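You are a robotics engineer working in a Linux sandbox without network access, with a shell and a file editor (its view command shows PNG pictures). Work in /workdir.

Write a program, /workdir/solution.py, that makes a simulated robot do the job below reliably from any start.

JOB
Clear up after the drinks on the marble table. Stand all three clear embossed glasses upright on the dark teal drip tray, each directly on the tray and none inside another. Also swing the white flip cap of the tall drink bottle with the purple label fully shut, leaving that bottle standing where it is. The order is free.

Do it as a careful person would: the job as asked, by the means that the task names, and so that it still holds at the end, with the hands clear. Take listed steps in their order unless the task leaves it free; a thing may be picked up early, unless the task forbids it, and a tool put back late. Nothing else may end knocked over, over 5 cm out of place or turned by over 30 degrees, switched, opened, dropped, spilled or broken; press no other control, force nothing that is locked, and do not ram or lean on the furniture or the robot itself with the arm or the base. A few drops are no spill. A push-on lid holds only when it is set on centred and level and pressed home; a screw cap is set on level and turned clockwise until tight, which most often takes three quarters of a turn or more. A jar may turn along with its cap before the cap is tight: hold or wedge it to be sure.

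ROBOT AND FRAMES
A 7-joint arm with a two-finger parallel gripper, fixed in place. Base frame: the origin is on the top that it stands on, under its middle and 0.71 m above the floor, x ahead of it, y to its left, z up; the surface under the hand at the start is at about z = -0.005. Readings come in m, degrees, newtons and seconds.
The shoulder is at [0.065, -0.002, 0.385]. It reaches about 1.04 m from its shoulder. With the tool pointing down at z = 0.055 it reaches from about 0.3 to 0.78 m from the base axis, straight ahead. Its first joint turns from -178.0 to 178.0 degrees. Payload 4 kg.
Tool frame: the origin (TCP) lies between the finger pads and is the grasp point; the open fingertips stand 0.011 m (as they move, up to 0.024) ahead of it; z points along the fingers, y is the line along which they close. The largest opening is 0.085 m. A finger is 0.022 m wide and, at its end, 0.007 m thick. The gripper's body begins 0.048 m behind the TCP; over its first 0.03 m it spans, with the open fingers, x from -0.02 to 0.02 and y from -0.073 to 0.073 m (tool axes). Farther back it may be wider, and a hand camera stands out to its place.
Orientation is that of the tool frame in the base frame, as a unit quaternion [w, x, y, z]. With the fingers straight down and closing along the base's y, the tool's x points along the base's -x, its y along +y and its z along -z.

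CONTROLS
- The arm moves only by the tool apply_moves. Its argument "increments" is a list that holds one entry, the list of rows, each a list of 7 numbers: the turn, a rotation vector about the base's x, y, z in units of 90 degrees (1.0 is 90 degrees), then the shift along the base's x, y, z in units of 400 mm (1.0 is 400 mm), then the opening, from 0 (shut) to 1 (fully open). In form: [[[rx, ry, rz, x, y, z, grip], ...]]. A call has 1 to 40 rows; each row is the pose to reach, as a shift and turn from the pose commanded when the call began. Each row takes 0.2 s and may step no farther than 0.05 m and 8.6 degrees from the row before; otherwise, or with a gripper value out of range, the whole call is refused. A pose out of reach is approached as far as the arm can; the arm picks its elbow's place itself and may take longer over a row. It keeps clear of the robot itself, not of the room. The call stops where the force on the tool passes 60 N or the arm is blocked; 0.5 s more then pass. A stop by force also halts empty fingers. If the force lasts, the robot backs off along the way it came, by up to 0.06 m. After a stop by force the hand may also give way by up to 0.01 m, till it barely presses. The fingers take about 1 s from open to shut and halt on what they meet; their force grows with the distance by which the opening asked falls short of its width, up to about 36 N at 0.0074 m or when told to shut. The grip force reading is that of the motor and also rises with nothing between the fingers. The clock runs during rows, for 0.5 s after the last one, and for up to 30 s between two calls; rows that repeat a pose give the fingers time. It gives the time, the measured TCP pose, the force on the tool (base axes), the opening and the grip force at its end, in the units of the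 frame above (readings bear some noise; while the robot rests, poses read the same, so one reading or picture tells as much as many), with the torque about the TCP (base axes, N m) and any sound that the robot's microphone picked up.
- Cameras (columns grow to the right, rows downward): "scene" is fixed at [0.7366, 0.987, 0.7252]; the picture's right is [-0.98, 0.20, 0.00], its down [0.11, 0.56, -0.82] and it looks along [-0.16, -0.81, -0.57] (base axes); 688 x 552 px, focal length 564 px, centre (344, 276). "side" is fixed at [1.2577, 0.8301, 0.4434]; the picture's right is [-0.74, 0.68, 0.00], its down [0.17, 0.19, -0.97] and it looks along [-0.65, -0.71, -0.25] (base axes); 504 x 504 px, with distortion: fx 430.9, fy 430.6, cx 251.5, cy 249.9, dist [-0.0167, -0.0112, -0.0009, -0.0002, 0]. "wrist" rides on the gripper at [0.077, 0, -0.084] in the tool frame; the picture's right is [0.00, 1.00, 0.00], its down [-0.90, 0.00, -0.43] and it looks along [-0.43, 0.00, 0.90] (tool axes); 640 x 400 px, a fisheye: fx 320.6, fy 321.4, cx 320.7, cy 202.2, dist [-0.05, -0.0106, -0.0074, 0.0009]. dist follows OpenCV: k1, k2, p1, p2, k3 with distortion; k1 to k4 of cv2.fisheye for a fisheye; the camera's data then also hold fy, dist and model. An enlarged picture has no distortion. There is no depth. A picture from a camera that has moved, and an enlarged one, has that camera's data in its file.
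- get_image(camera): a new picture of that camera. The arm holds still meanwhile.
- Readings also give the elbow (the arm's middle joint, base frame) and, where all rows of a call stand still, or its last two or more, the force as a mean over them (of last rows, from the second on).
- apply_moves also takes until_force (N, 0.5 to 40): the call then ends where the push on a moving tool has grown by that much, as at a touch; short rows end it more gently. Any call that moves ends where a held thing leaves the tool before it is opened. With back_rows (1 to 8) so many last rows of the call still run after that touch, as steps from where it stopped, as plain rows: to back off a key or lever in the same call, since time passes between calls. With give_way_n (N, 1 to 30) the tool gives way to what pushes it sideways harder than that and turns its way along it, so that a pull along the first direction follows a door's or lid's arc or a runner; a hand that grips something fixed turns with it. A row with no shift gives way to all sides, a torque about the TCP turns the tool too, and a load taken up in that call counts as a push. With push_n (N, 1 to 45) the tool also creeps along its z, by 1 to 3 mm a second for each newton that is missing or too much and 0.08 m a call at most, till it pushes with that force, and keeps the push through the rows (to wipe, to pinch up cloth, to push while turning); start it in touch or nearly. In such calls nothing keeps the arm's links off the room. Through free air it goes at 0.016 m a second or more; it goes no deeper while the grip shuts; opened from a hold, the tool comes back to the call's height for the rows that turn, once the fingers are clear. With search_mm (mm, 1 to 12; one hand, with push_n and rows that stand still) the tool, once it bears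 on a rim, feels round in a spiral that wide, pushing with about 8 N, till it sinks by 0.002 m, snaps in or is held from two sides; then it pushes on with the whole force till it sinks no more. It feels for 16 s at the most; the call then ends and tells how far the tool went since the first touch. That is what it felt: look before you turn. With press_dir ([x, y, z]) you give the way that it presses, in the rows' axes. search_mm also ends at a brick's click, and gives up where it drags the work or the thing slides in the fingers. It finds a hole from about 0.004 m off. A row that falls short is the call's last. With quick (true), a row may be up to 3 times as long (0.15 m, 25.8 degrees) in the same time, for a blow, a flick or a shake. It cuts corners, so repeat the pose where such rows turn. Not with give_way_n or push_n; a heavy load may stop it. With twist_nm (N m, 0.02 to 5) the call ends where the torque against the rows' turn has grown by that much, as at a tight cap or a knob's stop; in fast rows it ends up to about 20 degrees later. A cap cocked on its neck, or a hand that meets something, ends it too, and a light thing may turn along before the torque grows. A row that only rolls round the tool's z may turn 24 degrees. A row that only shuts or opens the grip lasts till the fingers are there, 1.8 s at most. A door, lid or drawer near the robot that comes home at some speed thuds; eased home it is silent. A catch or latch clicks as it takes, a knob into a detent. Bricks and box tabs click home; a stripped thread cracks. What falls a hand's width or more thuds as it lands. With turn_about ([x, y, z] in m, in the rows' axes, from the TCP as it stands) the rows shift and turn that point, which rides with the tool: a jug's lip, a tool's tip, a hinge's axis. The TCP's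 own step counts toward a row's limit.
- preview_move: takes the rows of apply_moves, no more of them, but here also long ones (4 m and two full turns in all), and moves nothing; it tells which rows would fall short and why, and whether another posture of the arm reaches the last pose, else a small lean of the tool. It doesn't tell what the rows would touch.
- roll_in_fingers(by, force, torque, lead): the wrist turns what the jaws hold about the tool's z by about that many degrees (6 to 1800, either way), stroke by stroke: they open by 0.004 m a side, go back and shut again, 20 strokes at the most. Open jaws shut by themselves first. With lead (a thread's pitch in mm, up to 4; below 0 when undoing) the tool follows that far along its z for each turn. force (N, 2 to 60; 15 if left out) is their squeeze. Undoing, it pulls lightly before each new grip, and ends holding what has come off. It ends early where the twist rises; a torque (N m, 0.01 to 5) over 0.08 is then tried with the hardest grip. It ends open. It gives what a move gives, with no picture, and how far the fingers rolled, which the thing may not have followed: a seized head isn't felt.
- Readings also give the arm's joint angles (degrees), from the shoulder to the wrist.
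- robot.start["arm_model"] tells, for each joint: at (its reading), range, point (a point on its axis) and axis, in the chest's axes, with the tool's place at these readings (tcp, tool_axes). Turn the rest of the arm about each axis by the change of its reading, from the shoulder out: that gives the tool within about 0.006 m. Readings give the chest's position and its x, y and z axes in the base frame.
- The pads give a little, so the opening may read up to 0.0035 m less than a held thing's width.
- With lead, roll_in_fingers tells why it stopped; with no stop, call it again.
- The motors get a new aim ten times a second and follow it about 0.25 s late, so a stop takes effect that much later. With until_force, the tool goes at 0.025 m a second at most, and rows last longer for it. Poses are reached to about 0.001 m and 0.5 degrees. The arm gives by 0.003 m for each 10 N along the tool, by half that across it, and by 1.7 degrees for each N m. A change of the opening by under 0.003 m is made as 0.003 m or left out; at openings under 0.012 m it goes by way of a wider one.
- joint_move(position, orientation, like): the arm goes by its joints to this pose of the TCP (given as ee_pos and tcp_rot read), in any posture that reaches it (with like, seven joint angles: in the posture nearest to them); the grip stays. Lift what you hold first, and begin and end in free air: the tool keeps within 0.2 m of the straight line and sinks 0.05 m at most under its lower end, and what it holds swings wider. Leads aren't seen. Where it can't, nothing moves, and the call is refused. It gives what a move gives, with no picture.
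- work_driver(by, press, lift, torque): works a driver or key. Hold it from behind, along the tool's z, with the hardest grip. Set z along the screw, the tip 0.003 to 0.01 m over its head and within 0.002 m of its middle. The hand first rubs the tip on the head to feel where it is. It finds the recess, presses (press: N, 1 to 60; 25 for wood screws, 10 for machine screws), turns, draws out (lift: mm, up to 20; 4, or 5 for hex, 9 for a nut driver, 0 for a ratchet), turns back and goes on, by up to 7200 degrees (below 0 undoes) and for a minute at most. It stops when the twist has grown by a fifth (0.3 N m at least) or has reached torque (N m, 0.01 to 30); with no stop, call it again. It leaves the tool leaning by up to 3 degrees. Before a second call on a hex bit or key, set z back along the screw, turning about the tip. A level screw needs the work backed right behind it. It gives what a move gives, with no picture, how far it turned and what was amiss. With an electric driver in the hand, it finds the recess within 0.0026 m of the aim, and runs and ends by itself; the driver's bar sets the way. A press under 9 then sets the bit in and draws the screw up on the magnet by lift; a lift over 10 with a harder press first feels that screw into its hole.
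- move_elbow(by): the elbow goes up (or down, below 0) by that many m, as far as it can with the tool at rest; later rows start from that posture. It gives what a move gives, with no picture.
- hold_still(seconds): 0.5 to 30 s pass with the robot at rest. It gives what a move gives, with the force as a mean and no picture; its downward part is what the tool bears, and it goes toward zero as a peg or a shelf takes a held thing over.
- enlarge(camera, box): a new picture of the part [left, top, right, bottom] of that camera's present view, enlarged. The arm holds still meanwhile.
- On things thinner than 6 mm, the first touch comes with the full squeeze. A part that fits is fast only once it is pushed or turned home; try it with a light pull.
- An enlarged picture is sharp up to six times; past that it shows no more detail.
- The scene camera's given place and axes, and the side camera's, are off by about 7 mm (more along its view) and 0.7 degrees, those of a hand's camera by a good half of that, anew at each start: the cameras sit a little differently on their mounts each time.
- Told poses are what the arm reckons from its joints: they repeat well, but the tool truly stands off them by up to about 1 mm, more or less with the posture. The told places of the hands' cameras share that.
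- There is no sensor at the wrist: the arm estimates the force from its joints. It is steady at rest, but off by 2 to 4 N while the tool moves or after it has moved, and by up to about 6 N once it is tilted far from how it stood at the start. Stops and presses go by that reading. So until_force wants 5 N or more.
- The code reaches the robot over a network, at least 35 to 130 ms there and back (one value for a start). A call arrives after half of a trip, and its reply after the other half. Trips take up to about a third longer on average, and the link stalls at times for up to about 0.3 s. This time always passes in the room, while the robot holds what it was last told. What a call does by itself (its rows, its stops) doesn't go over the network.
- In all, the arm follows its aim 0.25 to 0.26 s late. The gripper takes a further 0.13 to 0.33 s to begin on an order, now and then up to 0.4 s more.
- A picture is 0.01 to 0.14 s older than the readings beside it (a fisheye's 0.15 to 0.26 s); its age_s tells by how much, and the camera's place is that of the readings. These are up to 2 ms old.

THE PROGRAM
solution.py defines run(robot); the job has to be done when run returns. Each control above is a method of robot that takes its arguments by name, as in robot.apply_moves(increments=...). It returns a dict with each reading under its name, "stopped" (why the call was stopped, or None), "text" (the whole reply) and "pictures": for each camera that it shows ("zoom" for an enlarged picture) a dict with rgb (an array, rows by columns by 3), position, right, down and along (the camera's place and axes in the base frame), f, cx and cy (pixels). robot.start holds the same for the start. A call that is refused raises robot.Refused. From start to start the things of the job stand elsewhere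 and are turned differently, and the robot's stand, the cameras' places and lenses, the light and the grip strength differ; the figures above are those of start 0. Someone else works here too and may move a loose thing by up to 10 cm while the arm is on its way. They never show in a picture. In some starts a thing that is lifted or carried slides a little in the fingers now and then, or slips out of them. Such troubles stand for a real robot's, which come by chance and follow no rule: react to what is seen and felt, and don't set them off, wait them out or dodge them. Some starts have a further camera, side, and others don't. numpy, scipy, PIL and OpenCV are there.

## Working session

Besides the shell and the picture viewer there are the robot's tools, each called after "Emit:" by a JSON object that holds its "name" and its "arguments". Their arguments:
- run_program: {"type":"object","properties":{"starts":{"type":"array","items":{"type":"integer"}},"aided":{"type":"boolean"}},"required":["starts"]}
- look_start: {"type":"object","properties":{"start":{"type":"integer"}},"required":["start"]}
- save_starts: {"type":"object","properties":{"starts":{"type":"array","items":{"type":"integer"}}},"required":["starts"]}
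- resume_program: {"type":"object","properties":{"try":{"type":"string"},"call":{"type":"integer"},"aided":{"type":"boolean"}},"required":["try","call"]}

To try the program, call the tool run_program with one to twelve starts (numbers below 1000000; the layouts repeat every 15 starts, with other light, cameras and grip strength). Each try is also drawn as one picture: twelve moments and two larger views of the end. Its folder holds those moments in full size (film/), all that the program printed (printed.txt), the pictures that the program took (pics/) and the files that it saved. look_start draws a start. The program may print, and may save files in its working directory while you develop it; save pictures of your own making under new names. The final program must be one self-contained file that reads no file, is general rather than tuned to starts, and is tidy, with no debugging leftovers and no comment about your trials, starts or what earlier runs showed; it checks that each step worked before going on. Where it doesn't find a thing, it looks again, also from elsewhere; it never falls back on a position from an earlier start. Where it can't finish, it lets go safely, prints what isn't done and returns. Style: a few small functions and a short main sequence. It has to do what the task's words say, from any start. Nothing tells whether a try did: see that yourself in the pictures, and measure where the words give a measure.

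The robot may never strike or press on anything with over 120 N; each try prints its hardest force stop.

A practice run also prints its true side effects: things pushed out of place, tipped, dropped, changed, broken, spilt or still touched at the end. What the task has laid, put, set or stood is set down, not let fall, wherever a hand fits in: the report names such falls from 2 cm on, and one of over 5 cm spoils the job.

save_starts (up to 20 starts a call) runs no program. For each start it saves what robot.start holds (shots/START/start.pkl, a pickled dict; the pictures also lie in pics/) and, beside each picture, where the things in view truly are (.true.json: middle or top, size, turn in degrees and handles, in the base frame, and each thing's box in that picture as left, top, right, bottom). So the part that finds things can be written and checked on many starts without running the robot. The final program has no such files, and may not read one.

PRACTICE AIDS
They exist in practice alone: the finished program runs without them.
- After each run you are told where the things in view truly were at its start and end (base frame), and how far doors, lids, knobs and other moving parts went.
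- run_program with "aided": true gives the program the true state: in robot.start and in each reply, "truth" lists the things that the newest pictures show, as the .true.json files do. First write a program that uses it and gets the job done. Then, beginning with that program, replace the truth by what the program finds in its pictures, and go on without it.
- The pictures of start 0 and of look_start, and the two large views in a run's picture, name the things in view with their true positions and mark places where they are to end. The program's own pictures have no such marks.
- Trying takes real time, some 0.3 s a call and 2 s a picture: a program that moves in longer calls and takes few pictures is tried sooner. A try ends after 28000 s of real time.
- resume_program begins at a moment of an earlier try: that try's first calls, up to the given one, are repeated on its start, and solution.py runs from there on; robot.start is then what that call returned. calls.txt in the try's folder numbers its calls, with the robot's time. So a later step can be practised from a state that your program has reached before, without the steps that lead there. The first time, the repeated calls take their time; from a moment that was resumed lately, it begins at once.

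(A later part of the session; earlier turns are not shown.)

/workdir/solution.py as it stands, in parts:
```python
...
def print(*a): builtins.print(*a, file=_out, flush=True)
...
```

```bash
cd /workdir; cat dev/final.py | sed -n 420,745p
```

```text
    glasses: list = field(default_factory=list)
    clutter_room: np.ndarray = None
    cap_clicked: bool = False
    misses: int = 0

    def note_glasses(self, seen, middle, radius):
        """Takes in the glasses seen, and forgets those that should have been within radius of middle."""
        self.glasses = seen + [g for g in self.glasses if apart(g, middle) > radius and nearest(g, seen) > 0.06]

    def room(self, points, glasses):
        """The free distance from the points to the robot's stand, the bottle and these glasses."""
        stand = norm(np.maximum(abs(points[..., :2] - STAND_MIDDLE) - STAND_HALF, 0))
        things = glasses if self.bottle is None else [*glasses, self.bottle]
        return np.minimum(stand, nearest(points, things) - GLASS_RADIUS)


def view_pose(point, distance, roll=0, least_tilt=0):
    """A pose from which the camera sees the point, clear of the fingers."""
    for tilt in np.arange(least_tilt, 70, 5) * DEG:
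        pose = np.array([*point, bearing(point) + roll * DEG, 0, tilt])
        pose[:3] -= turn_of(pose).apply(CAMERA_MOUNT + distance * np.array([-0.2, 0, 0.98]))
        if reachable(pose):
            break
    return pose


def survey_poses(start, attempt):
    """Three sweeps round the base, from near to far; each attempt looks from places farther out."""
    way = 1 if bearing(start) < 0 else -1
    for radius, tilt, count in ((0.32, 0, 5), (0.45, 20, 5), (0.58, 35, 6)):
        for angle in way * np.linspace(-76, 76, count + attempt % 2) * DEG:
            place = at_height(SHOULDER + radius * (1 + 0.08 * attempt) * heading(angle), 0.42)
            yield np.array([*place, angle, 0, tilt * DEG])
        way = -way


def survey(arm, scene, attempt):
    """Looks over the whole table, calibrates the camera's mount, and finds everything roughly."""
    arm.unwind()
    arm.gap, views = FULL_GAP, []
    for pose in survey_poses(arm.pose, attempt):
        arm.travel(pose)
        views.append(arm.look())
    arm.mount_error = find_mount_error(views, arm.pose[:3], arm.turn)
    views = [View(view.picture, arm.mount_error) for view in views]
    for view in views:
        view.hide_open_fingers()
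    scene.tray = find_tray(views, AREA_MIDDLE, AREA_HALF)
    bottle = find_bottle(views)
    if bottle is None or scene.bottle is None or apart(bottle, scene.bottle) > 0.025:
        scene.bottle = bottle
    scene.glasses = find_glasses(views, AREA_MIDDLE, AREA_HALF, 0.002)
    clutter = find_clutter(views) & (nearest(GRID, scene.glasses) > 0.06)
    if scene.tray is not None:
        clutter &= nearest(GRID, placed(0.55 * TRAY_EDGE[::4], scene.tray)) > 0.085
    scene.clutter_room = ndimage.distance_transform_edt(~clutter) * CELL


def look_at_tray(arm, scene):
    """Measures the tray and the glasses on it, from more sides if they aren't as expected; tells if it was seen."""
    arm.gap, views = FULL_GAP, []
    for roll in (0, 50, -50):
        arm.travel(view_pose(scene.tray[:3], 0.42, roll))
        latest = arm.look_closely(scene.tray[:3] + 0.05 * UP, 150)
        tray = measure_tray(latest, scene.tray)
        if tray is None:
            continue
        centred, scene.tray, views = apart(tray, scene.tray) < 0.025, tray, views + latest
        expected = [g for g in scene.glasses if apart(g, tray) < 0.11]
        seen = find_glasses(views, tray, 0.25, 0.001, expected)
        if centred and all(nearest(g, seen) < 0.02 for g in expected):
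            break
    if views:
        scene.note_glasses(seen, scene.tray, 0.11)
    return bool(views)


def look_for_glass(arm, scene, place):
    """Looks from above for a glass that has gone astray near this place."""
    arm.gap = FULL_GAP
    arm.travel(view_pose(place + GLASS_HEIGHT * UP, 0.4))
    scene.note_glasses(find_glasses([arm.look()], place, 0.25, 0.001), place, 0.12)


def look_at_cap(arm, near):
    """The bottle's pose, once looks from two sides agree on it, or None, and whether its cap is down."""
    neck, looks = near[:3] + 0.21 * UP, []
    for roll, tilt in ((-25, 35), (25, 35), (0, 50), (-50, 25)):
        arm.travel(view_pose(neck, 0.24, roll, tilt))
        bottle, cap_down = measure_bottle(arm.look_closely(neck, 120)[1:], near)
        if bottle is None:
            continue
        for before, was_down in looks:
            if was_down == cap_down and norm(placed(HINGE, before) - placed(HINGE, bottle)) < 0.006:
                return np.r_[(before[:3] + bottle[:3]) / 2, bottle[3]], cap_down
        looks.append((bottle, cap_down))
    return None, False


# ---------------------------------------------------------------- the cap

def pushing_pose(bottle):
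    """The pose at the hinge whose turn reaches all along the cap's swing and keeps the hand behind the cap."""
    out, options = heading(bottle[3]), []
    for roll, tilt in itertools.product(np.arange(-90, 91, 5) * DEG, np.arange(0, 76, 5) * DEG):
        pose = np.array([*placed(HINGE, bottle)[0], bearing(bottle) + roll, 0, tilt])
        fingers = turn_of(pose).apply(UP)
        short = sum(not reachable(shifted(pose, ahead * out + above * UP - 0.015 * fingers))
                    for ahead, above in ((0.06, 0.02), (0.06, 0.07), (-0.025, 0.06)))
        options.append((short, 4 * max(0, fingers @ out) + tilt + 0.3 * abs(heading(pose[3]) @ out), *pose))
    return np.array(min(options)[2:])


def swing_poses(bottle):
    """Poses that take the shut fingertips from behind the open cap along its arc, till it lies on the neck."""
    pose, out = pushing_pose(bottle), heading(bottle[3])
    tips = turn_of(pose).apply(SHUT_FINGERTIPS)
    for degrees in (150, 128, 110, 90, 75, 60, 45, 30, 18, 6):
        lever = np.interp(degrees, [60, 90, 110, 128, 150], [0.029, 0.031, 0.034, 0.038, 0.046])
        cos, sin = np.cos(degrees * DEG), np.sin(degrees * DEG)
        along, face = sin * UP - cos * out, cos * UP + sin * out
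        touching = np.average(tips, axis=0, weights=np.exp(-tips @ (face if degrees < 90 else out) / 0.002))
        yield shifted(pose, lever * along + CAP_DEPTH * face - touching)


def press_cap(arm, on_cap):
    """Presses the lowered cap, harder each time, as long as the fingers bear on it; tells whether it clicked."""
    # The arm yields outward under load, so the stroke aims a little inward to keep the push upright.
    way = -UP - 0.15 * heading(bearing(on_cap))
    stroke = [*np.linspace(0.0025, 0.07, 28), 0.06, 0.045, 0.03, 0.015, 0, -0.015]
    for force in (25, 33, 40):
        arm.move(on_cap, shifted(on_cap, -0.009 * UP), speed=0.015)
        if abs(arm.pose[2] - on_cap[2]) > 0.006:
            break
        arm.rows([shifted(arm.pose, depth * way) for depth in stroke], until_force=force, back_rows=6)
        if "click" in arm.reading["text"]:
            return True
        arm.move(shifted(on_cap, 0.01 * UP), speed=0.1)
    return False


def push_cap(arm, bottle, cap_down):
    """Swings the cap over and presses it home, unless the bottle has moved; tells whether it clicked."""
    behind, *swing, on_cap = swing_poses(bottle)
    arm.travel(shifted(behind, 0.05 * UP))
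    for pose in (behind, swing[0]):
        seen, _ = scan([arm.look()], bottle_curves(cap_down), poses_round(bottle), signed=False)
        if apart(seen, bottle) > 0.006:
            return False
        arm.move(pose, speed=0.025)
    clicked = arm.move(*swing[1:], speed=0.025) and press_cap(arm, on_cap)
    arm.move(shifted(on_cap, 0.06 * UP), speed=0.06)
    return clicked


def shut_cap(arm, scene):
    """Tells whether the cap has clicked and is seen down on the standing bottle."""
    arm.gap = 0
    for _ in range(4 if scene.bottle is not None else 0):
        bottle, cap_down = look_at_cap(arm, scene.bottle)
        if bottle is None:
            break
        scene.bottle = bottle
        if cap_down and scene.cap_clicked:
            return True
        scene.cap_clicked = push_cap(arm, bottle, cap_down)
    return False


# ---------------------------------------------------------------- the glasses

def pinch_pose(glass, side, tilt, roll):
    """The pose that has the glass's wall between the pads, with the glass to the given side of the hand."""
    yaw = bearing(glass) + roll
    place = glass - side * PINCH_RADIUS * heading(yaw + 90 * DEG) + (PINCH_HEIGHT + 0.011 * np.sin(tilt)) * UP
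    return np.array([*place, yaw, side * WALL_LEAN, tilt])


def best_roll(scene, others, glass, side, tilt):
    """The cost and the roll of the pinch that leaves the hand the most room; after misses it favours other rolls."""
    options, favoured = [(np.inf, 0)], (0, 0, 50, -50)[scene.misses % 4] * DEG
    for roll in np.arange(-100, 101, 10) * DEG:
        pose = pinch_pose(glass, side, tilt, roll)
        if reachable(pose) and reachable(shifted(pose, 0.13 * UP)):
            finger, camera = glass + 1.5 * (pose[:3] - glass), pose[:3] + turn_of(pose).apply(CAMERA_MOUNT)
            lack = [0.04 - scene.room(finger, others), 0.08 - scene.room(camera, []),
                    0.06 - scene.clutter_room[cell_of(camera)]]
            options.append((np.maximum(lack, 0) @ [200, 100, 25] + (roll - favoured) ** 2, roll))
    return min(options)


def plan_move(scene, others, glass, slot):
    """Goal, side, tilt and the rolls at both ends. A glass beyond an upright hand's reach is only fetched nearer."""
    tilt = min(np.array([0, 15, 25, 35, 45, 55]) * DEG,
               key=lambda t: max(4, min(best_roll(scene, others, glass, side, t)[0] for side in (1, -1))))
    goal = slot
    if tilt and apart(glass, SHOULDER) > UPRIGHT_REACH:
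        room = np.minimum.reduce([scene.room(GRID, others), scene.clutter_room, apart(GRID, scene.tray) - 0.11])
        lack = np.maximum(0.09 - room, 0) + np.maximum(apart(GRID, SHOULDER) - UPRIGHT_REACH, 0)
        goal = GRID.reshape(-1, 3)[np.argmin(30 * lack + apart(GRID, glass) + 0.7 * apart(GRID, slot))]
    plans = {side: [best_roll(scene, others, end, side, tilt) for end in (glass, goal)] for side in (1, -1)}
    side = min(plans, key=lambda s: sum(cost for cost, _ in plans[s]))
    return goal, side, tilt, [roll for _, roll in plans[side]]


def carry_route(scene, start, goal):
    """The way for a held glass: just above the table and round the other things, or over them if there is no gap."""
    room = scene.room(GRID, scene.glasses) - GLASS_RADIUS
    tight = room < min(0.003, room[cell_of(start)], room[cell_of(goal)])
    cost = 1 + 1000 * tight + 30 * np.clip(1 - room / 0.04, 0, 1) ** 2
    cost += 60 * np.maximum(1 - scene.clutter_room / 0.07, 0) ** 2 + 300 * np.maximum(0.3 - apart(GRID, SHOULDER), 0)
    steps = np.array([step for step in itertools.product(range(-2, 3), repeat=2) if np.gcd(*step) == 1])
    graph = sparse.diags(list(norm(steps)), steps @ [cost.shape[1], 1], (cost.size,) * 2) @ sparse.diags(cost.ravel())
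    first, last = (np.ravel_multi_index(cell_of(end), cost.shape) for end in (start, goal))
    onward, cells = dijkstra(graph.tocsr(), indices=last, return_predecessors=True)[1], [first]
    while cells[-1] != last:
        cells.append(onward[cells[-1]])
    lift = 0.13 if tight.ravel()[cells].any() else 0.042
    return at_height(np.array([start, *GRID.reshape(-1, 3)[cells[1:-1]], goal]), scene.tray[2] + lift)


def glass_in_view(view, scene, glass, play):
    """Where the glass stands, on the table or up on the tray's edge, if that is within play of where it was."""
    seen = find_glasses([view], at_height(glass, scene.tray[2]), 0.18, 0.001, [glass])
    scene.note_glasses(seen, glass, 0.02)
    seen += find_glasses([view], at_height(glass, scene.tray[2] + TRAY_EDGE_HEIGHT), 0.18, 0.001)
    return next((g for g in seen if apart(g, glass) <= play), None)


def pinch_glass(arm, scene, glass, side, tilt, roll):
    """Comes down on the glass, looking anew on the way, and pinches its wall; gives its place if it is held."""
    arm.gap = 0.032
    over_rim = shifted(pinch_pose(glass, side, tilt, roll), 0.046 * UP)
    arm.travel(shifted(over_rim, -0.14 * turn_of(over_rim).apply(UP)))
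    for play, height, guard in ((0.02, 0.046, {}), (0.008, 0, {"until_force": 8})):
        glass = glass_in_view(arm.look(), scene, glass, play)
        if glass is None or not arm.move(shifted(pinch_pose(glass, side, tilt, roll), height * UP), **guard):
            return None
    arm.jaws(0)
    return glass if arm.holding else None


def let_go(arm, scene):
    """Lowers a held glass till it stands, opens the fingers a little and lifts them clear."""
    for _ in range(2 if arm.holding else 0):
        lift = arm.pose[2] - scene.tray[2] - PINCH_HEIGHT
        if arm.holding and lift > 0.012:
            arm.move(shifted(arm.pose, -(lift + 0.005) * UP), speed=0.015, until_force=6)
    arm.jaws(max(arm.gap, 0.02))
    arm.move(shifted(arm.pose, 0.06 * UP), speed=0.1)


def tray_has_moved(arm, scene):
    tray = measure_tray([arm.look()], scene.tray)
    return tray is not None and apart(tray, scene.tray) > 0.015


def carry(arm, way):
    """Lifts the held glass and takes it along the way; tells whether it got there still held."""
    # At full stretch the arm stalls when it lifts straight up, so there it draws the glass inward as well.
    lifted, *onward = way[8:] if apart(way[0], SHOULDER) > FULL_STRETCH else way
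    return arm.move(lifted, speed=0.08) and arm.holding and arm.move(*onward, speed=0.12) and arm.holding


def move_glass(arm, scene, glass, slot):
    """One go at taking a glass to its slot; if that is cut short, it looks where the glass now is."""
    others = [g for g in scene.glasses if g is not glass]
    goal, side, tilt, rolls = plan_move(scene, others, glass, slot)
    held, arrived = pinch_glass(arm, scene, at_height(glass, scene.tray[2]), side, tilt, rolls[0]), False
    scene.misses = scene.misses + 1 if held is None else 0
    if held is not None:
        scene.note_glasses([], held, 0.02)
        route = carry_route(scene, held, goal)
        way = [pinch_pose(p, side, tilt, roll) for p, roll in zip(route, np.linspace(*rolls, len(route)))]
        arrived = carry(arm, way)
        if arrived and goal is slot and tray_has_moved(arm, scene):
            arm.move(*way[::-1], speed=0.12)
        glass = at_height(arm.pose[:3] + side * PINCH_RADIUS * heading(arm.pose[3] + 90 * DEG), scene.tray[2])
        scene.glasses.append(glass)
    let_go(arm, scene)
    if not arrived:
        look_for_glass(arm, scene, glass)


def tray_slots(scene):
    """Of the two ways to stand three glasses in a zigzag, the one already begun, else the one farther from the base."""
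    return max((placed(SLOTS, scene.tray + [0, 0, 0, turn]) for turn in (0, np.pi)),
               key=lambda slots: np.sum(nearest(slots, scene.glasses) < 0.02) + apart(slots, SHOULDER).min())


def load_tray(arm, scene):
    """Moves glasses, the nearest first; tells whether three are seen standing in the tray's slots."""
    for _ in range(12):
        if scene.tray is None or not look_at_tray(arm, scene) or len(scene.glasses) < 3:
            break
        slots = tray_slots(scene)
        free = slots[nearest(slots, scene.glasses) > SLOT_PLAY]
        if not len(free):
            return True
        glass = min((g for g in scene.glasses if nearest(g, slots) > SLOT_PLAY), key=lambda g: apart(g, scene.tray))
        others = [g for g in scene.glasses if g is not glass]
        move_glass(arm, scene, glass, max(free, key=lambda s: (min(nearest(s, others), 0.088), apart(s, glass))))
    return False


# ---------------------------------------------------------------- the job

def run(robot):
    arm, scene = Arm(robot), Scene()
    jobs = {shut_cap: "shutting the bottle's flip cap", load_tray: "standing all three glasses on the tray"}
    for attempt in range(4):
        try:
            survey(arm, scene, attempt)
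            for job in list(jobs):
                if job(arm, scene):
                    del jobs[job]
        except (Blocked, robot.Refused) as trouble:
            print("Interrupted:", trouble)
            let_go(arm, scene)
        if not jobs:
            return
    print("Not done:", " and ".join(jobs.values()))
```

```bash
cd /workdir; cp dev/final.py solution.py; awk 'length>120' solution.py; python3 -m pyflakes solution.py 2>&1 | head; python3 - <<'E'
import ast,re,collections
src=open('solution.py').read()
t=ast.parse(src)
names=collections.Counter(re.findall(r'[A-Za-z_]\w*',src))
for n in ast.walk(t):
    if isinstance(n,(ast.FunctionDef,ast.ClassDef)) and names[n.name]<2: print('unused',n.name)
    if isinstance(n,ast.Name) and isinstance(n.ctx,ast.Store) and names[n.id]<2: print('unused var',n.id)
E
grep -n "truth\|open(" solution.py
```

```text
python3.13: No module named pyflakes
unused run
```

Emit:
{"name": "run_program", "arguments": {"starts": [1050,1051,1052,1053,1054,1055,1056,1057]}}

```text
start 1050: the program ran to its end; ended at 256 s after 169 calls; force stops 0; side effects: none; picture: runs/022_start1050/film.png
truly, at the start (base frame, m): embossed glass middle [0.524, 0.356, 0.05], turned -83.0 degrees; drip tray middle [0.305, 0.212, 0.005], turned -149.0 degrees; embossed glass middle [0.732, 0.451, 0.05], turned -131.0 degrees; embossed glass middle [0.784, 0.214, 0.05], turned -89.0 degrees; bottle flip cap middle [0.96, -0.007, 0.208], turned to 128.0 degrees (shut 0.0, open 150.0); tea box flap middle [0.499, -0.317, 0.276], turned to 79.9 degrees (shut 0.0, open 160.0)
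truly, at the end (base frame, m): embossed glass middle [0.222, 0.197, 0.053], turned -66.0 degrees; drip tray middle [0.305, 0.212, 0.005], turned -149.0 degrees; embossed glass middle [0.352, 0.276, 0.053], turned -111.0 degrees; embossed glass middle [0.317, 0.185, 0.053], turned 15.0 degrees; bottle flip cap middle [0.986, 0.025, 0.209], turned to -0.0 degrees (shut 0.0, open 150.0)
truly, parts that move: bottle flip cap turns from 0 (shut) to 150 (open) degrees: 128 at the start, -0 to 128 on the way, -0 at the end; tea box flap turns from 0 (shut) to 160 (open) degrees: 79.9 at the start, 79.9 to 79.9 on the way, 79.9 at the end; left table drawer slides from 0 (shut) to 440 (open) mm: 0 at the start, 0 to 0 on the way, 0 at the end

start 1051: the program ran to its end; ended at 201 s after 137 calls; force stops 0; side effects: none; picture: runs/022_start1051/film.png
truly, at the start (base frame, m): embossed glass middle [0.491, 0.221, 0.042], turned 125.0 degrees; drip tray middle [0.373, 0.021, -0.002], turned 80.0 degrees; embossed glass middle [0.737, 0.028, 0.042], turned -153.0 degrees; embossed glass middle [0.718, 0.253, 0.042], turned 122.0 degrees; bottle flip cap middle [0.907, -0.159, 0.2], turned to 128.0 degrees (shut 0.0, open 150.0); tea box flap middle [0.418, -0.423, 0.268], turned to 79.9 degrees (shut 0.0, open 160.0); glass rack middle [0.623, -0.263, 0.105], turned -135.0 degrees; folded paper middle [0.349, -0.235, -0.004], its own corners [[0.276, -0.2, -0.01], [0.358, -0.269, -0.01], [0.382, -0.223, -0.01], [0.278, -0.195, -0.01]], 100% lying open
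truly, at the end (base frame, m): embossed glass middle [0.388, -0.057, 0.045], turned 88.0 degrees; drip tray middle [0.373, 0.021, -0.002], turned 80.0 degrees; embossed glass middle [0.343, 0.028, 0.045], turned -163.0 degrees; embossed glass middle [0.416, 0.094, 0.045], turned 125.0 degrees; bottle flip cap middle [0.936, -0.13, 0.201], turned to -0.0 degrees (shut 0.0, open 150.0); folded paper middle [0.349, -0.235, -0.004], its own corners [[0.276, -0.2, -0.01], [0.358, -0.269, -0.01], [0.382, -0.223, -0.01], [0.278, -0.195, -0.01]], 100% lying open; folded paper middle [0.223, -0.223, -0.004], its own corners [[0.267, -0.178, 0.003], [0.174, -0.263, -0.01], [0.179, -0.268, -0.01], [0.271, -0.182, 0.003]], 100% lying open
truly, parts that move: bottle flip cap turns from 0 (shut) to 150 (open) degrees: 128 at the start, -0 to 128 on the way, -0 at the end; tea box flap turns from 0 (shut) to 160 (open) degrees: 79.9 at the start, 79.9 to 79.9 on the way, 79.9 at the end

start 1052: the program ran to its end; ended at 246 s after 169 calls; force stops 0; side effects: none; picture: runs/022_start1052/film.png
truly, at the start (base frame, m): embossed glass middle [0.57, 0.441, 0.052], turned 130.0 degrees; drip tray middle [0.332, 0.202, 0.007], turned 176.0 degrees; embossed glass middle [0.768, 0.217, 0.052], turned 122.0 degrees; embossed glass middle [0.902, 0.138, 0.052], turned -122.0 degrees; bottle flip cap middle [0.953, -0.031, 0.21], turned to 128.0 degrees (shut 0.0, open 150.0); tea box flap middle [0.482, -0.324, 0.278], turned to 79.9 degrees (shut 0.0, open 160.0); tall tea box middle [0.481, -0.353, 0.123], turned -93.0 degrees; shopping bag middle [0.423, -0.372, 0.079]; wafer box middle [0.417, -0.417, 0.076], turned -131.0 degrees; cracker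 box middle [0.375, -0.459, 0.067], turned -131.0 degrees; folded paper middle [0.402, -0.141, 0.006], its own corners [[0.326, -0.11, 0.0], [0.412, -0.174, 0.0], [0.433, -0.126, 0.0], [0.328, -0.105, 0.0]], 100% lying open; folded paper middle [0.302, -0.2, 0.008], its own corners [[0.262, -0.153, 0.005], [0.306, -0.235, 0.005], [0.335, -0.213, 0.003], [0.267, -0.15, 0.005]], 100% lying open; folded paper middle [0.316, -0.268, 0.005], its own corners [[0.368, -0.22, 0.011], [0.26, -0.312, 0.001], [0.264, -0.317, 0.001], [0.371, -0.224, 0.01]], 100% lying open
truly, at the end (base frame, m): embossed glass middle [0.257, 0.234, 0.055], turned 141.0 degrees; drip tray middle [0.332, 0.202, 0.007], turned 176.0 degrees; embossed glass middle [0.33, 0.17, 0.055], turned 163.0 degrees; embossed glass middle [0.41, 0.226, 0.055], turned -95.0 degrees; bottle flip cap middle [0.981, 0.0, 0.211], turned to -0.0 degrees (shut 0.0, open 150.0)
truly, parts that move: bottle flip cap turns from 0 (shut) to 150 (open) degrees: 128 at the start, -0 to 128 on the way, -0 at the end; tea box flap turns from 0 (shut) to 160 (open) degrees: 79.9 at the start, 79.9 to 79.9 on the way, 79.9 at the end; left table drawer slides from 0 (shut) to 440 (open) mm: 0 at the start, 0 to 0 on the way, 0 at the end

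start 1053: the program ran to its end; ended at 235 s after 169 calls; force stops 0; side effects: none; picture: runs/022_start1053/film.png
truly, at the start (base frame, m): embossed glass middle [0.649, 0.366, 0.045], turned 11.0 degrees; drip tray middle [0.507, -0.009, 0.0], turned -127.0 degrees; embossed glass middle [0.661, 0.158, 0.045], turned 151.0 degrees; embossed glass middle [0.815, 0.211, 0.045], turned 112.0 degrees; bottle flip cap middle [0.958, -0.119, 0.203], turned to 128.0 degrees (shut 0.0, open 150.0); tea box flap middle [0.465, -0.374, 0.271], turned to 79.9 degrees (shut 0.0, open 160.0); tall tea box middle [0.461, -0.402, 0.116], turned -98.0 degrees; shopping bag middle [0.402, -0.416, 0.072]; wafer box middle [0.393, -0.461, 0.069], turned -136.0 degrees; cracker box middle [0.347, -0.499, 0.06], turned -136.0 degrees; folded paper middle [0.303, -0.304, -0.002], its own corners [[0.359, -0.26, 0.003], [0.244, -0.343, -0.006], [0.248, -0.349, -0.006], [0.362, -0.265, 0.003]], 100% lying open; folded paper middle [0.295, -0.235, 0.0], its own corners [[0.26, -0.185, -0.002], [0.297, -0.271, -0.002], [0.327, -0.251, -0.004], [0.264, -0.182, -0.002]], 100% lying open; folded paper middle [0.256, -0.273, 0.003], its own corners [[0.207, -0.23, 0.004], [0.301, -0.321, 0.006], [0.306, -0.315, 0.005], [0.211, -0.227, 0.003]], 100% lying open; folded paper middle [0.285, -0.273, -0.004], its own corners [[0.344, -0.234, -0.007], [0.243, -0.279, -0.007], [0.261, -0.309, -0.007], [0.347, -0.239, -0.007]], 100% lying open; folded paper middle [0.23, -0.313, 0.001], its own corners [[0.186, -0.279, 0.0], [0.241, -0.337, -0.007], [0.257, -0.317, 0.002], [0.189, -0.275, 0.002]], 100% lying open; folded paper middle [0.272, -0.237, -0.004], its own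 corners [[0.326, -0.206, -0.007], [0.216, -0.263, 0.0], [0.22, -0.269, 0.0], [0.328, -0.21, -0.007]], 100% lying open
truly, at the end (base frame, m): embossed glass middle [0.578, 0.035, 0.048], turned -16.0 degrees; drip tray middle [0.508, -0.009, 0.0], turned -127.0 degrees; embossed glass middle [0.488, -0.088, 0.048], turned 114.0 degrees; embossed glass middle [0.485, 0.01, 0.048], turned 125.0 degrees; bottle flip cap middle [0.988, -0.091, 0.204], turned to -0.0 degrees (shut 0.0, open 150.0); tea box flap middle [0.465, -0.374, 0.271], turned to 79.9 degrees (shut 0.0, open 160.0); glass rack middle [0.672, -0.218, 0.107], turned -136.0 degrees; folded paper middle [0.4, -0.184, -0.001], its own corners [[0.326, -0.148, -0.007], [0.407, -0.218, -0.007], [0.432, -0.173, -0.007], [0.329, -0.143, -0.007]], 100% lying open; folded paper middle [0.274, -0.169, -0.002], its own corners [[0.319, -0.125, 0.006], [0.224, -0.209, -0.007], [0.229, -0.214, -0.007], [0.323, -0.129, 0.006]], 100% lying open; empty cake cup middle [0.827, -0.068, 0.011], turned -131.0 degrees; desiccant sachet middle [0.806, -0.117, -0.003]
truly, parts that move: bottle flip cap turns from 0 (shut) to 150 (open) degrees: 128 at the start, -0 to 128 on the way, -0 at the end; tea box flap turns from 0 (shut) to 160 (open) degrees: 79.9 at the start, 79.9 to 79.9 on the way, 79.9 at the end

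start 1054: the program ran to its end; ended at 190 s after 137 calls; force stops 0; side effects: none; picture: runs/022_start1054/film.png
truly, at the start (base frame, m): embossed glass middle [0.327, 0.296, 0.043], turned -142.0 degrees; drip tray middle [0.379, 0.112, -0.001], turned 50.0 degrees; embossed glass middle [0.649, 0.08, 0.043], turned -30.0 degrees; embossed glass middle [0.559, 0.237, 0.043], turned -142.0 degrees; bottle flip cap middle [0.828, -0.116, 0.201], turned to 128.0 degrees (shut 0.0, open 150.0)
truly, at the end (base frame, m): embossed glass middle [0.354, 0.034, 0.046], turned 178.0 degrees; drip tray middle [0.379, 0.112, -0.001], turned 50.0 degrees; embossed glass middle [0.452, 0.152, 0.046], turned -16.0 degrees; embossed glass middle [0.357, 0.13, 0.046], turned -146.0 degrees; bottle flip cap middle [0.853, -0.084, 0.202], turned to -0.0 degrees (shut 0.0, open 150.0)
truly, parts that move: bottle flip cap turns from 0 (shut) to 150 (open) degrees: 128 at the start, -0 to 128 on the way, -0 at the end; tea box flap turns from 0 (shut) to 160 (open) degrees: 79.9 at the start, 79.9 to 79.9 on the way, 79.9 at the end

start 1055: the program ran to its end; ended at 197 s after 137 calls; force stops 0; side effects: none; picture: runs/022_start1055/film.png
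truly, at the start (base frame, m): embossed glass middle [0.175, 0.648, 0.046], turned 143.0 degrees; drip tray middle [0.149, 0.351, 0.002], turned 1.0 degrees; embossed glass middle [0.331, 0.64, 0.046], turned -57.0 degrees; embossed glass middle [0.52, 0.542, 0.046], turned -80.0 degrees; bottle flip cap middle [0.748, 0.542, 0.204], turned to 128.0 degrees (shut 0.0, open 150.0); tea box flap middle [0.59, 0.01, 0.272], turned to 79.9 degrees (shut 0.0, open 160.0); glass rack middle [0.621, 0.268, 0.109], turned -90.0 degrees; folded paper middle [0.409, 0.094, 0.0], its own corners [[0.332, 0.066, -0.006], [0.438, 0.076, -0.006], [0.423, 0.126, -0.006], [0.33, 0.072, -0.005]], 100% lying open
truly, at the end (base frame, m): embossed glass middle [0.149, 0.319, 0.049], turned 149.0 degrees; drip tray middle [0.149, 0.351, 0.002], turned 1.0 degrees; embossed glass middle [0.071, 0.377, 0.049], turned -8.0 degrees; embossed glass middle [0.226, 0.38, 0.049], turned -85.0 degrees; bottle flip cap middle [0.748, 0.584, 0.205], turned to -0.0 degrees (shut 0.0, open 150.0)
truly, parts that move: bottle flip cap turns from 0 (shut) to 150 (open) degrees: 128 at the start, -0 to 128 on the way, -0 at the end; tea box flap turns from 0 (shut) to 160 (open) degrees: 79.9 at the start, 79.9 to 79.9 on the way, 79.9 at the end

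start 1056: the program ran to its end; ended at 236 s after 155 calls; force stops 0; side effects: none; picture: runs/022_start1056/film.png
truly, at the start (base frame, m): embossed glass middle [0.675, 0.226, 0.049], turned 5.0 degrees; drip tray middle [0.356, 0.178, 0.005], turned -128.0 degrees; embossed glass middle [0.702, 0.382, 0.049], turned 126.0 degrees; embossed glass middle [0.811, 0.493, 0.049], turned -72.0 degrees; bottle flip cap middle [0.96, -0.022, 0.207], turned to 128.0 degrees (shut 0.0, open 150.0); tea box flap middle [0.504, -0.339, 0.275], turned to 79.9 degrees (shut 0.0, open 160.0)
truly, at the end (base frame, m): embossed glass middle [0.331, 0.101, 0.052], turned 8.0 degrees; drip tray middle [0.356, 0.178, 0.005], turned -128.0 degrees; embossed glass middle [0.33, 0.196, 0.052], turned 70.0 degrees; embossed glass middle [0.425, 0.22, 0.052], turned -74.0 degrees; bottle flip cap middle [0.986, 0.01, 0.208], turned to -0.0 degrees (shut 0.0, open 150.0)
truly, parts that move: bottle flip cap turns from 0 (shut) to 150 (open) degrees: 128 at the start, -0 to 128 on the way, -0 at the end; tea box flap turns from 0 (shut) to 160 (open) degrees: 79.9 at the start, 79.9 to 79.9 on the way, 79.9 at the end

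start 1057: the program ran to its end; ended at 234 s after 152 calls; force stops 0; side effects: none; picture: runs/022_start1057/film.png
truly, at the start (base frame, m): embossed glass middle [0.22, 0.265, 0.047], turned -56.0 degrees; drip tray middle [0.167, -0.288, 0.002], turned 158.0 degrees; embossed glass middle [0.442, 0.122, 0.047], turned 21.0 degrees; embossed glass middle [0.361, 0.281, 0.047], turned -43.0 degrees; bottle flip cap middle [0.757, 0.051, 0.204], turned to 128.0 degrees (shut 0.0, open 150.0); hair tie packet middle [0.549, 0.344, 0.002]
truly, at the end (base frame, m): embossed glass middle [0.228, -0.34, 0.049], turned -175.0 degrees; drip tray middle [0.167, -0.288, 0.002], turned 158.0 degrees; embossed glass middle [0.088, -0.286, 0.05], turned -81.0 degrees; embossed glass middle [0.18, -0.259, 0.049], turned -153.0 degrees; bottle flip cap middle [0.756, 0.092, 0.206], turned to -0.0 degrees (shut 0.0, open 150.0); folded paper middle [0.325, -0.483, 0.0], its own corners [[0.324, -0.42, 0.007], [0.32, -0.546, -0.005], [0.328, -0.546, -0.005], [0.33, -0.42, 0.007]], 100% lying open; folded paper middle [0.422, -0.401, 0.0], its own corners [[0.346, -0.429, -0.005], [0.453, -0.419, -0.005], [0.436, -0.369, -0.005], [0.344, -0.424, -0.005]], 100% lying open; folded paper middle [0.388, -0.512, 0.002], its own corners [[0.327, -0.504, 0.0], [0.415, -0.536, 0.0], [0.422, -0.5, -0.003], [0.328, -0.498, 0.0]], 100% lying open
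truly, parts that move: bottle flip cap turns from 0 (shut) to 150 (open) degrees: 128 at the start, -0 to 128 on the way, -0 at the end; tea box flap turns from 0 (shut) to 160 (open) degrees: 79.9 at the start, 79.9 to 79.9 on the way, 79.9 at the end
```

View /workdir/runs/022_start1057/film.png

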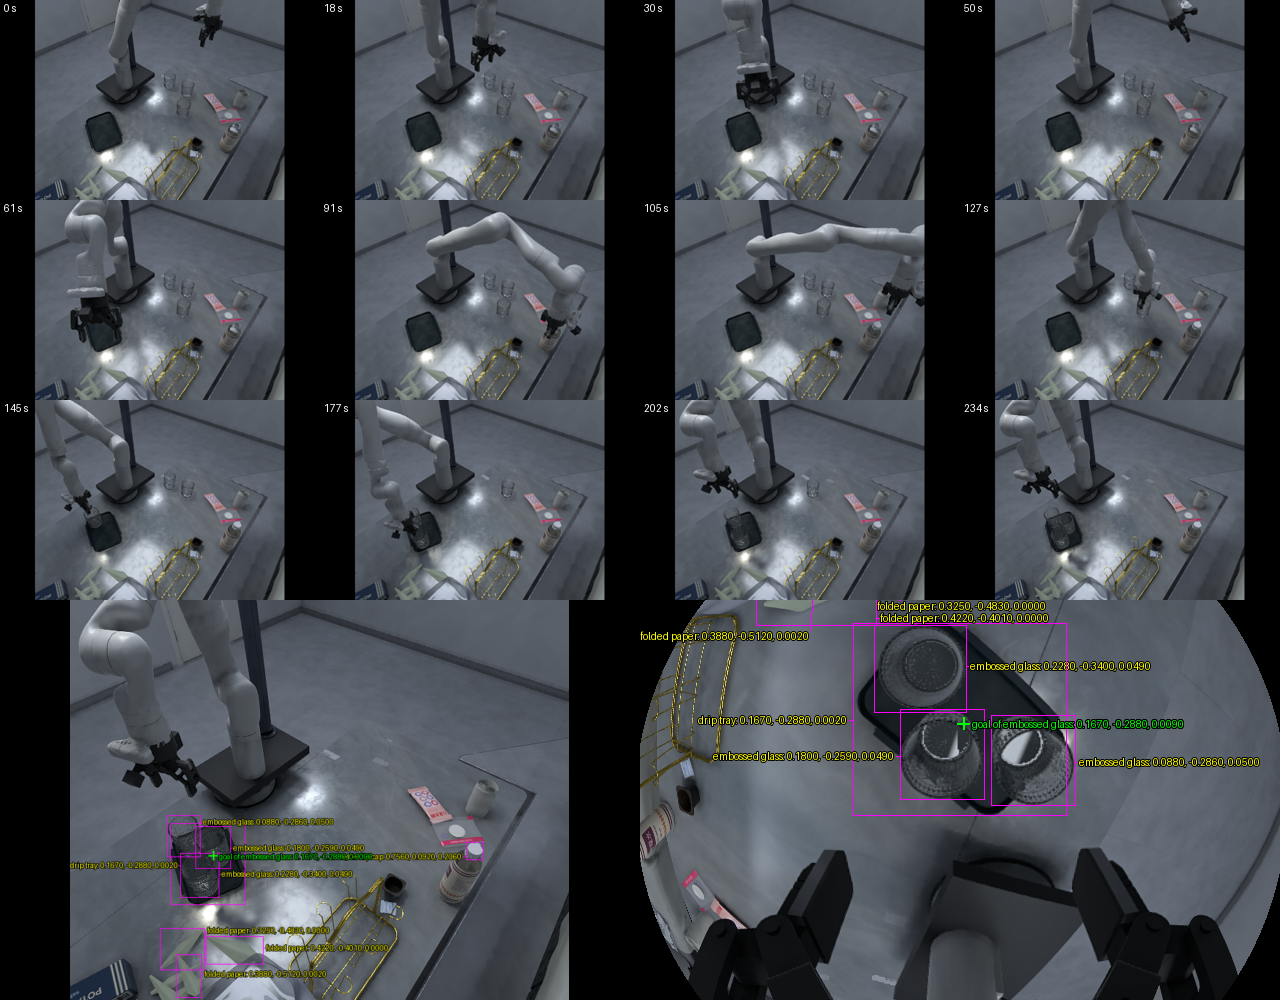

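Emit:
{"name": "run_program", "arguments": {"starts": [1058,1059,1060,1061,1062,1063,1064]}}

```text
start 1058: the program ran to its end; ended at 274 s after 186 calls; force stops 0; side effects: none; picture: runs/023_start1058/film.png
truly, at the start (base frame, m): embossed glass middle [0.575, 0.249, 0.048], turned 68.0 degrees; drip tray middle [0.346, 0.167, 0.003], turned -140.0 degrees; embossed glass middle [0.879, 0.023, 0.048], turned -42.0 degrees; embossed glass middle [0.868, 0.193, 0.048], turned -26.0 degrees; bottle flip cap middle [0.954, -0.151, 0.205], turned to 128.0 degrees (shut 0.0, open 150.0)
truly, at the end (base frame, m): embossed glass middle [0.305, 0.094, 0.05], turned 72.0 degrees; drip tray middle [0.346, 0.167, 0.003], turned -140.0 degrees; embossed glass middle [0.42, 0.193, 0.05], turned -13.0 degrees; embossed glass middle [0.322, 0.188, 0.051], turned -7.0 degrees; bottle flip cap middle [0.985, -0.124, 0.207], turned to -0.0 degrees (shut 0.0, open 150.0)
truly, parts that move: bottle flip cap turns from 0 (shut) to 150 (open) degrees: 128 at the start, -0 to 128 on the way, -0 at the end; tea box flap turns from 0 (shut) to 160 (open) degrees: 79.9 at the start, 79.9 to 79.9 on the way, 79.9 at the end

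start 1059: the program ran to its end; ended at 222 s after 154 calls; force stops 0; side effects: none; picture: runs/023_start1059/film.png
truly, at the start (base frame, m): embossed glass middle [0.621, 0.321, 0.044], turned -62.0 degrees; drip tray middle [0.325, 0.182, 0.0], turned 4.0 degrees; embossed glass middle [0.716, 0.033, 0.044], turned -65.0 degrees; embossed glass middle [0.816, 0.245, 0.044], turned -142.0 degrees; bottle flip cap middle [0.942, -0.103, 0.202], turned to 128.0 degrees (shut 0.0, open 150.0); tea box flap middle [0.448, -0.357, 0.27], turned to 79.9 degrees (shut 0.0, open 160.0); tall tea box middle [0.444, -0.385, 0.115], turned -98.0 degrees; shopping bag middle [0.385, -0.399, 0.071]
truly, at the end (base frame, m): embossed glass middle [0.248, 0.204, 0.047], turned -23.0 degrees; drip tray middle [0.325, 0.182, 0.0], turned 4.0 degrees; embossed glass middle [0.328, 0.148, 0.047], turned -69.0 degrees; embossed glass middle [0.399, 0.215, 0.047], turned -145.0 degrees; bottle flip cap middle [0.971, -0.075, 0.203], turned to -0.0 degrees (shut 0.0, open 150.0)
truly, parts that move: bottle flip cap turns from 0 (shut) to 150 (open) degrees: 128 at the start, -0 to 128 on the way, -0 at the end; tea box flap turns from 0 (shut) to 160 (open) degrees: 79.9 at the start, 79.9 to 79.9 on the way, 79.9 at the end; left table drawer slides from 0 (shut) to 440 (open) mm: 0 at the start, 0 to 0 on the way, 0 at the end

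start 1060: the program ran to its end; ended at 252 s after 172 calls; force stops 0; side effects: none; picture: runs/023_start1060/film.png
truly, at the start (base frame, m): embossed glass middle [0.663, 0.501, 0.052], turned 71.0 degrees; drip tray middle [0.348, 0.156, 0.007], turned 0.0 degrees; embossed glass middle [0.657, 0.162, 0.052], turned 50.0 degrees; embossed glass middle [0.806, 0.173, 0.052], turned 70.0 degrees; bottle flip cap middle [0.948, -0.088, 0.21], turned to 128.0 degrees (shut 0.0, open 150.0)
truly, at the end (base frame, m): embossed glass middle [0.421, 0.187, 0.055], turned 69.0 degrees; drip tray middle [0.348, 0.156, 0.007], turned 0.0 degrees; embossed glass middle [0.269, 0.186, 0.055], turned 98.0 degrees; embossed glass middle [0.345, 0.127, 0.055], turned 83.0 degrees; bottle flip cap middle [0.978, -0.059, 0.211], turned to -0.0 degrees (shut 0.0, open 150.0); folded paper middle [0.263, -0.137, 0.005], its own corners [[0.308, -0.093, 0.013], [0.214, -0.177, 0.0], [0.218, -0.182, 0.0], [0.312, -0.097, 0.013]], 100% lying open
truly, parts that move: bottle flip cap turns from 0 (shut) to 150 (open) degrees: 128 at the start, -0 to 128 on the way, -0 at the end; tea box flap turns from 0 (shut) to 160 (open) degrees: 79.9 at the start, 79.9 to 79.9 on the way, 79.9 at the end

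start 1061: the program ran to its end; ended at 1185 s after 691 calls; force stops 0; side effects: none; picture: runs/023_start1061/film.png
truly, at the start (base frame, m): embossed glass middle [0.327, 0.124, 0.042], turned -68.0 degrees; drip tray middle [0.114, -0.341, -0.002], turned 73.0 degrees; embossed glass middle [0.512, 0.099, 0.042], turned 125.0 degrees; embossed glass middle [0.35, 0.271, 0.042], turned -115.0 degrees; bottle flip cap middle [0.757, -0.036, 0.2], turned to 128.0 degrees (shut 0.0, open 150.0); tea box flap middle [0.574, -0.56, 0.268], turned to 79.9 degrees (shut 0.0, open 160.0); glass rack middle [0.617, -0.304, 0.105], turned -92.0 degrees; folded paper middle [0.396, -0.467, -0.004], its own corners [[0.318, -0.491, -0.01], [0.425, -0.487, -0.01], [0.412, -0.436, -0.01], [0.316, -0.486, -0.01]], 100% lying open
truly, at the end (base frame, m): embossed glass middle [0.122, -0.421, 0.045], turned -170.0 degrees; drip tray middle [0.114, -0.341, -0.002], turned 73.0 degrees; embossed glass middle [0.086, -0.332, 0.045], turned 28.0 degrees; embossed glass middle [0.166, -0.277, 0.045], turned 133.0 degrees; bottle flip cap middle [0.764, 0.007, 0.201], turned to -0.0 degrees (shut 0.0, open 150.0); drink bottle middle [0.764, 0.006, 0.097], turned -98.0 degrees; empty cake cup middle [0.627, -0.089, 0.008], turned -87.0 degrees; desiccant sachet middle [0.645, -0.139, -0.006]; cotton pad middle [0.688, 0.212, 0.001], turned -136.0 degrees; cotton pad bag middle [0.691, 0.212, -0.002]; cotton pad middle [0.69, 0.214, -0.003], turned -136.0 degrees; cotton pad middle [0.693, 0.216, -0.006], turned -136.0 degrees; tissue sheet middle [0.712, 0.332, 0.044], its own corners [[0.728, 0.376, -0.01], [0.726, 0.376, 0.098], [0.669, 0.334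, 0.098], [0.671, 0.334, -0.01]], 6% lying open; tissue roll middle [0.702, 0.346, 0.048], turned -92.0 degrees; glass rack middle [0.617, -0.304, 0.105], turned -92.0 degrees; tissue sheet middle [0.702, 0.36, 0.045], its own corners [[0.671, 0.334, -0.01], [0.669, 0.334, 0.098], [0.732, 0.334, 0.1], [0.73, 0.33, -0.008]], 6% lying open
truly, parts that move: bottle flip cap turns from 0 (shut) to 150 (open) degrees: 128 at the start, -0 to 128 on the way, -0 at the end; tea box flap turns from 0 (shut) to 160 (open) degrees: 79.9 at the start, 79.9 to 79.9 on the way, 79.9 at the end
Not done: shutting the bottle's flip cap

start 1062: the program ran to its end; ended at 227 s after 152 calls; force stops 0; side effects: none; picture: runs/023_start1062/film.png
truly, at the start (base frame, m): embossed glass middle [0.587, 0.01, 0.047], turned -150.0 degrees; drip tray middle [0.354, 0.139, 0.002], turned -98.0 degrees; embossed glass middle [0.744, -0.075, 0.047], turned -60.0 degrees; embossed glass middle [0.636, 0.288, 0.047], turned 15.0 degrees; bottle flip cap middle [0.81, -0.236, 0.205], turned to 128.0 degrees (shut 0.0, open 150.0); tea box flap middle [0.316, -0.49, 0.273], turned to 79.9 degrees (shut 0.0, open 160.0)
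truly, at the end (base frame, m): embossed glass middle [0.321, 0.145, 0.05], turned -127.0 degrees; drip tray middle [0.354, 0.139, 0.002], turned -98.0 degrees; embossed glass middle [0.392, 0.21, 0.05], turned -41.0 degrees; embossed glass middle [0.37, 0.062, 0.05], turned 20.0 degrees; bottle flip cap middle [0.84, -0.208, 0.206], turned to -0.0 degrees (shut 0.0, open 150.0)
truly, parts that move: bottle flip cap turns from 0 (shut) to 150 (open) degrees: 128 at the start, -0 to 128 on the way, -0 at the end; tea box flap turns from 0 (shut) to 160 (open) degrees: 79.9 at the start, 79.9 to 79.9 on the way, 79.9 at the end

start 1063: the program ran to its end; ended at 206 s after 138 calls; force stops 0; side effects: none; picture: runs/023_start1063/film.png
truly, at the start (base frame, m): embossed glass middle [0.369, 0.178, 0.05], turned 81.0 degrees; drip tray middle [0.072, -0.261, 0.005], turned -131.0 degrees; embossed glass middle [0.397, -0.222, 0.05], turned 51.0 degrees; embossed glass middle [0.303, -0.16, 0.05], turned -157.0 degrees; bottle flip cap middle [0.636, -0.402, 0.208], turned to 128.0 degrees (shut 0.0, open 150.0)
truly, at the end (base frame, m): embossed glass middle [0.145, -0.223, 0.053], turned -22.0 degrees; drip tray middle [0.072, -0.261, 0.005], turned -131.0 degrees; embossed glass middle [0.049, -0.242, 0.053], turned -16.0 degrees; embossed glass middle [0.046, -0.34, 0.053], turned 152.0 degrees; bottle flip cap middle [0.664, -0.371, 0.209], turned to -0.0 degrees (shut 0.0, open 150.0); folded paper middle [0.084, -0.505, 0.004], its own corners [[0.008, -0.474, -0.002], [0.094, -0.539, -0.002], [0.115, -0.491, -0.002], [0.01, -0.469, -0.002]], 100% lying open; folded paper middle [-0.043, -0.499, 0.003], its own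 corners [[-0.001, -0.452, 0.01], [-0.09, -0.542, -0.002], [-0.085, -0.547, -0.002], [0.003, -0.456, 0.01]], 100% lying open; tea box flap middle [0.162, -0.69, 0.276], turned to 79.9 degrees (shut 0.0, open 160.0); folded paper middle [-0.017, -0.563, 0.005], its own corners [[-0.056, -0.516, 0.003], [-0.013, -0.599, 0.003], [0.016, -0.577, 0.001], [-0.052, -0.512, 0.003]], 100% lying open
truly, parts that move: bottle flip cap turns from 0 (shut) to 150 (open) degrees: 128 at the start, -0 to 128 on the way, -0 at the end; tea box flap turns from 0 (shut) to 160 (open) degrees: 79.9 at the start, 79.9 to 79.9 on the way, 79.9 at the end

start 1064: the program ran to its end; ended at 194 s after 137 calls; force stops 0; side effects: none; picture: runs/023_start1064/film.png
truly, at the start (base frame, m): embossed glass middle [0.114, -0.255, 0.052], turned -81.0 degrees; drip tray middle [0.471, -0.407, 0.008], turned -33.0 degrees; embossed glass middle [0.247, -0.307, 0.052], turned 106.0 degrees; embossed glass middle [0.359, -0.093, 0.052], turned -70.0 degrees; bottle flip cap middle [0.673, 0.001, 0.21], turned to 128.0 degrees (shut 0.0, open 150.0)
truly, at the end (base frame, m): embossed glass middle [0.394, -0.391, 0.055], turned -51.0 degrees; drip tray middle [0.471, -0.408, 0.008], turned -33.0 degrees; embossed glass middle [0.519, -0.474, 0.055], turned 121.0 degrees; embossed glass middle [0.489, -0.383, 0.055], turned -90.0 degrees; bottle flip cap middle [0.647, 0.033, 0.211], turned to -0.0 degrees (shut 0.0, open 150.0); glass rack middle [0.748, -0.292, 0.114], turned -50.0 degrees; folded paper middle [0.693, -0.561, 0.006], its own corners [[0.651, -0.631, 0.0], [0.727, -0.556, 0.0], [0.684, -0.527, 0.0], [0.646, -0.628, 0.0]], 100%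 lying open; empty cake cup middle [0.611, -0.125, 0.018], turned -45.0 degrees
truly, parts that move: bottle flip cap turns from 0 (shut) to 150 (open) degrees: 128 at the start, -0 to 128 on the way, -0 at the end; left table drawer slides from 0 (shut) to 440 (open) mm: 0 at the start, 0 to 0 on the way, 0 at the end
```

```bash
cd /workdir/runs/023_start1061; ls; cat printed.txt; sed -n 30,130p calls.txt | cut -c1-220; ls pics | head -80
```

```text
calls.txt
film
film.png
pics
printed.txt
solution.py
Not done: shutting the bottle's flip cap
30 41.7 s hold_still
31 41.8 s get_image
32 43.3 s apply_moves
33 44.4 s hold_still
34 44.5 s get_image
35 46.8 s apply_moves
36 47.9 s hold_still
37 48.0 s get_image
38 50.2 s apply_moves
39 51.4 s hold_still
40 51.5 s get_image
41 54.5 s apply_moves
42 55.6 s hold_still
43 55.7 s get_image
44 57.9 s apply_moves
45 59.0 s hold_still
46 59.1 s get_image
47 62.1 s apply_moves
48 63.4 s hold_still
49 63.5 s get_image
50 75.4 s apply_moves
51 76.5 s hold_still
52 76.6 s get_image
53 76.8 s enlarge
54 79.3 s apply_moves
55 80.4 s hold_still
56 80.6 s get_image
57 80.7 s enlarge
58 83.8 s apply_moves
59 84.9 s hold_still
60 85.0 s get_image
61 87.7 s apply_moves
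62 88.8 s hold_still
63 88.9 s get_image
64 90.6 s apply_moves
65 94.2 s apply_moves
66 96.0 s apply_moves
67 100.5 s apply_moves
68 102.7 s apply_moves
69 104.7 s apply_moves
70 110.5 s apply_moves
71 112.1 s apply_moves
72 114.1 s apply_moves
73 119.5 s apply_moves
74 121.7 s apply_moves
75 123.3 s apply_moves
76 125.3 s apply_moves
77 126.4 s hold_still
78 126.5 s get_image
79 126.7 s enlarge
80 129.0 s apply_moves
81 130.1 s hold_still
82 130.2 s get_image
83 130.3 s enlarge
84 132.7 s apply_moves
85 133.8 s hold_still
86 133.9 s get_image
87 136.8 s apply_moves
88 137.9 s hold_still
89 138.0 s get_image
90 139.4 s apply_moves
91 143.8 s apply_moves
92 145.8 s apply_moves
93 150.2 s apply_moves
94 151.7 s apply_moves
95 153.7 s apply_moves
96 158.7 s apply_moves
97 160.1 s apply_moves
98 162.1 s apply_moves
99 168.5 s apply_moves
100 169.9 s apply_moves
101 171.7 s apply_moves
102 174.0 s apply_moves
103 175.1 s hold_still
104 175.2 s get_image
105 175.4 s enlarge
106 178.5 s apply_moves
107 179.6 s hold_still
108 179.7 s get_image
109 179.8 s enlarge
110 182.8 s apply_moves
111 183.9 s hold_still
112 184.0 s get_image
113 186.9 s apply_moves
114 188.0 s hold_still
115 188.1 s get_image
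116 189.5 s apply_moves
117 193.2 s apply_moves
118 195.2 s apply_moves
119 199.8 s apply_moves
120 201.3 s apply_moves
121 203.3 s apply_moves
122 208.3 s apply_moves
123 209.8 s apply_moves
124 211.8 s apply_moves
125 217.3 s apply_moves
126 218.7 s apply_moves
127 220.3 s apply_moves
128 222.5 s apply_moves
129 223.6 s hold_still
130 223.7 s get_image
000_scene.json
000_scene.png
000_side.json
000_side.png
000_wrist.json
000_wrist.png
005_wrist.json
005_wrist.png
009_wrist.json
009_wrist.png
012_wrist.json
012_wrist.png
016_wrist.json
016_wrist.png
019_wrist.json
019_wrist.png
023_wrist.json
023_wrist.png
027_wrist.json
027_wrist.png
030_wrist.json
030_wrist.png
034_wrist.json
034_wrist.png
038_wrist.json
038_wrist.png
041_wrist.json
041_wrist.png
045_wrist.json
045_wrist.png
048_wrist.json
048_wrist.png
052_wrist.json
052_wrist.png
055_wrist.json
055_wrist.png
059_wrist.json
059_wrist.png
063_wrist.json
063_wrist.png
064_zoom.json
064_zoom.png
068_wrist.json
068_wrist.png
069_zoom.json
069_zoom.png
072_wrist.json
072_wrist.png
076_wrist.json
076_wrist.png
096_wrist.json
096_wrist.png
097_zoom.json
097_zoom.png
100_wrist.json
100_wrist.png
101_zoom.json
101_zoom.png
105_wrist.json
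105_wrist.png
108_wrist.json
108_wrist.png
127_wrist.json
127_wrist.png
128_zoom.json
128_zoom.png
132_wrist.json
132_wrist.png
133_zoom.json
133_zoom.png
136_wrist.json
136_wrist.png
139_wrist.json
139_wrist.png
158_wrist.json
158_wrist.png
159_zoom.json
159_zoom.png
162_wrist.json
162_wrist.png
```

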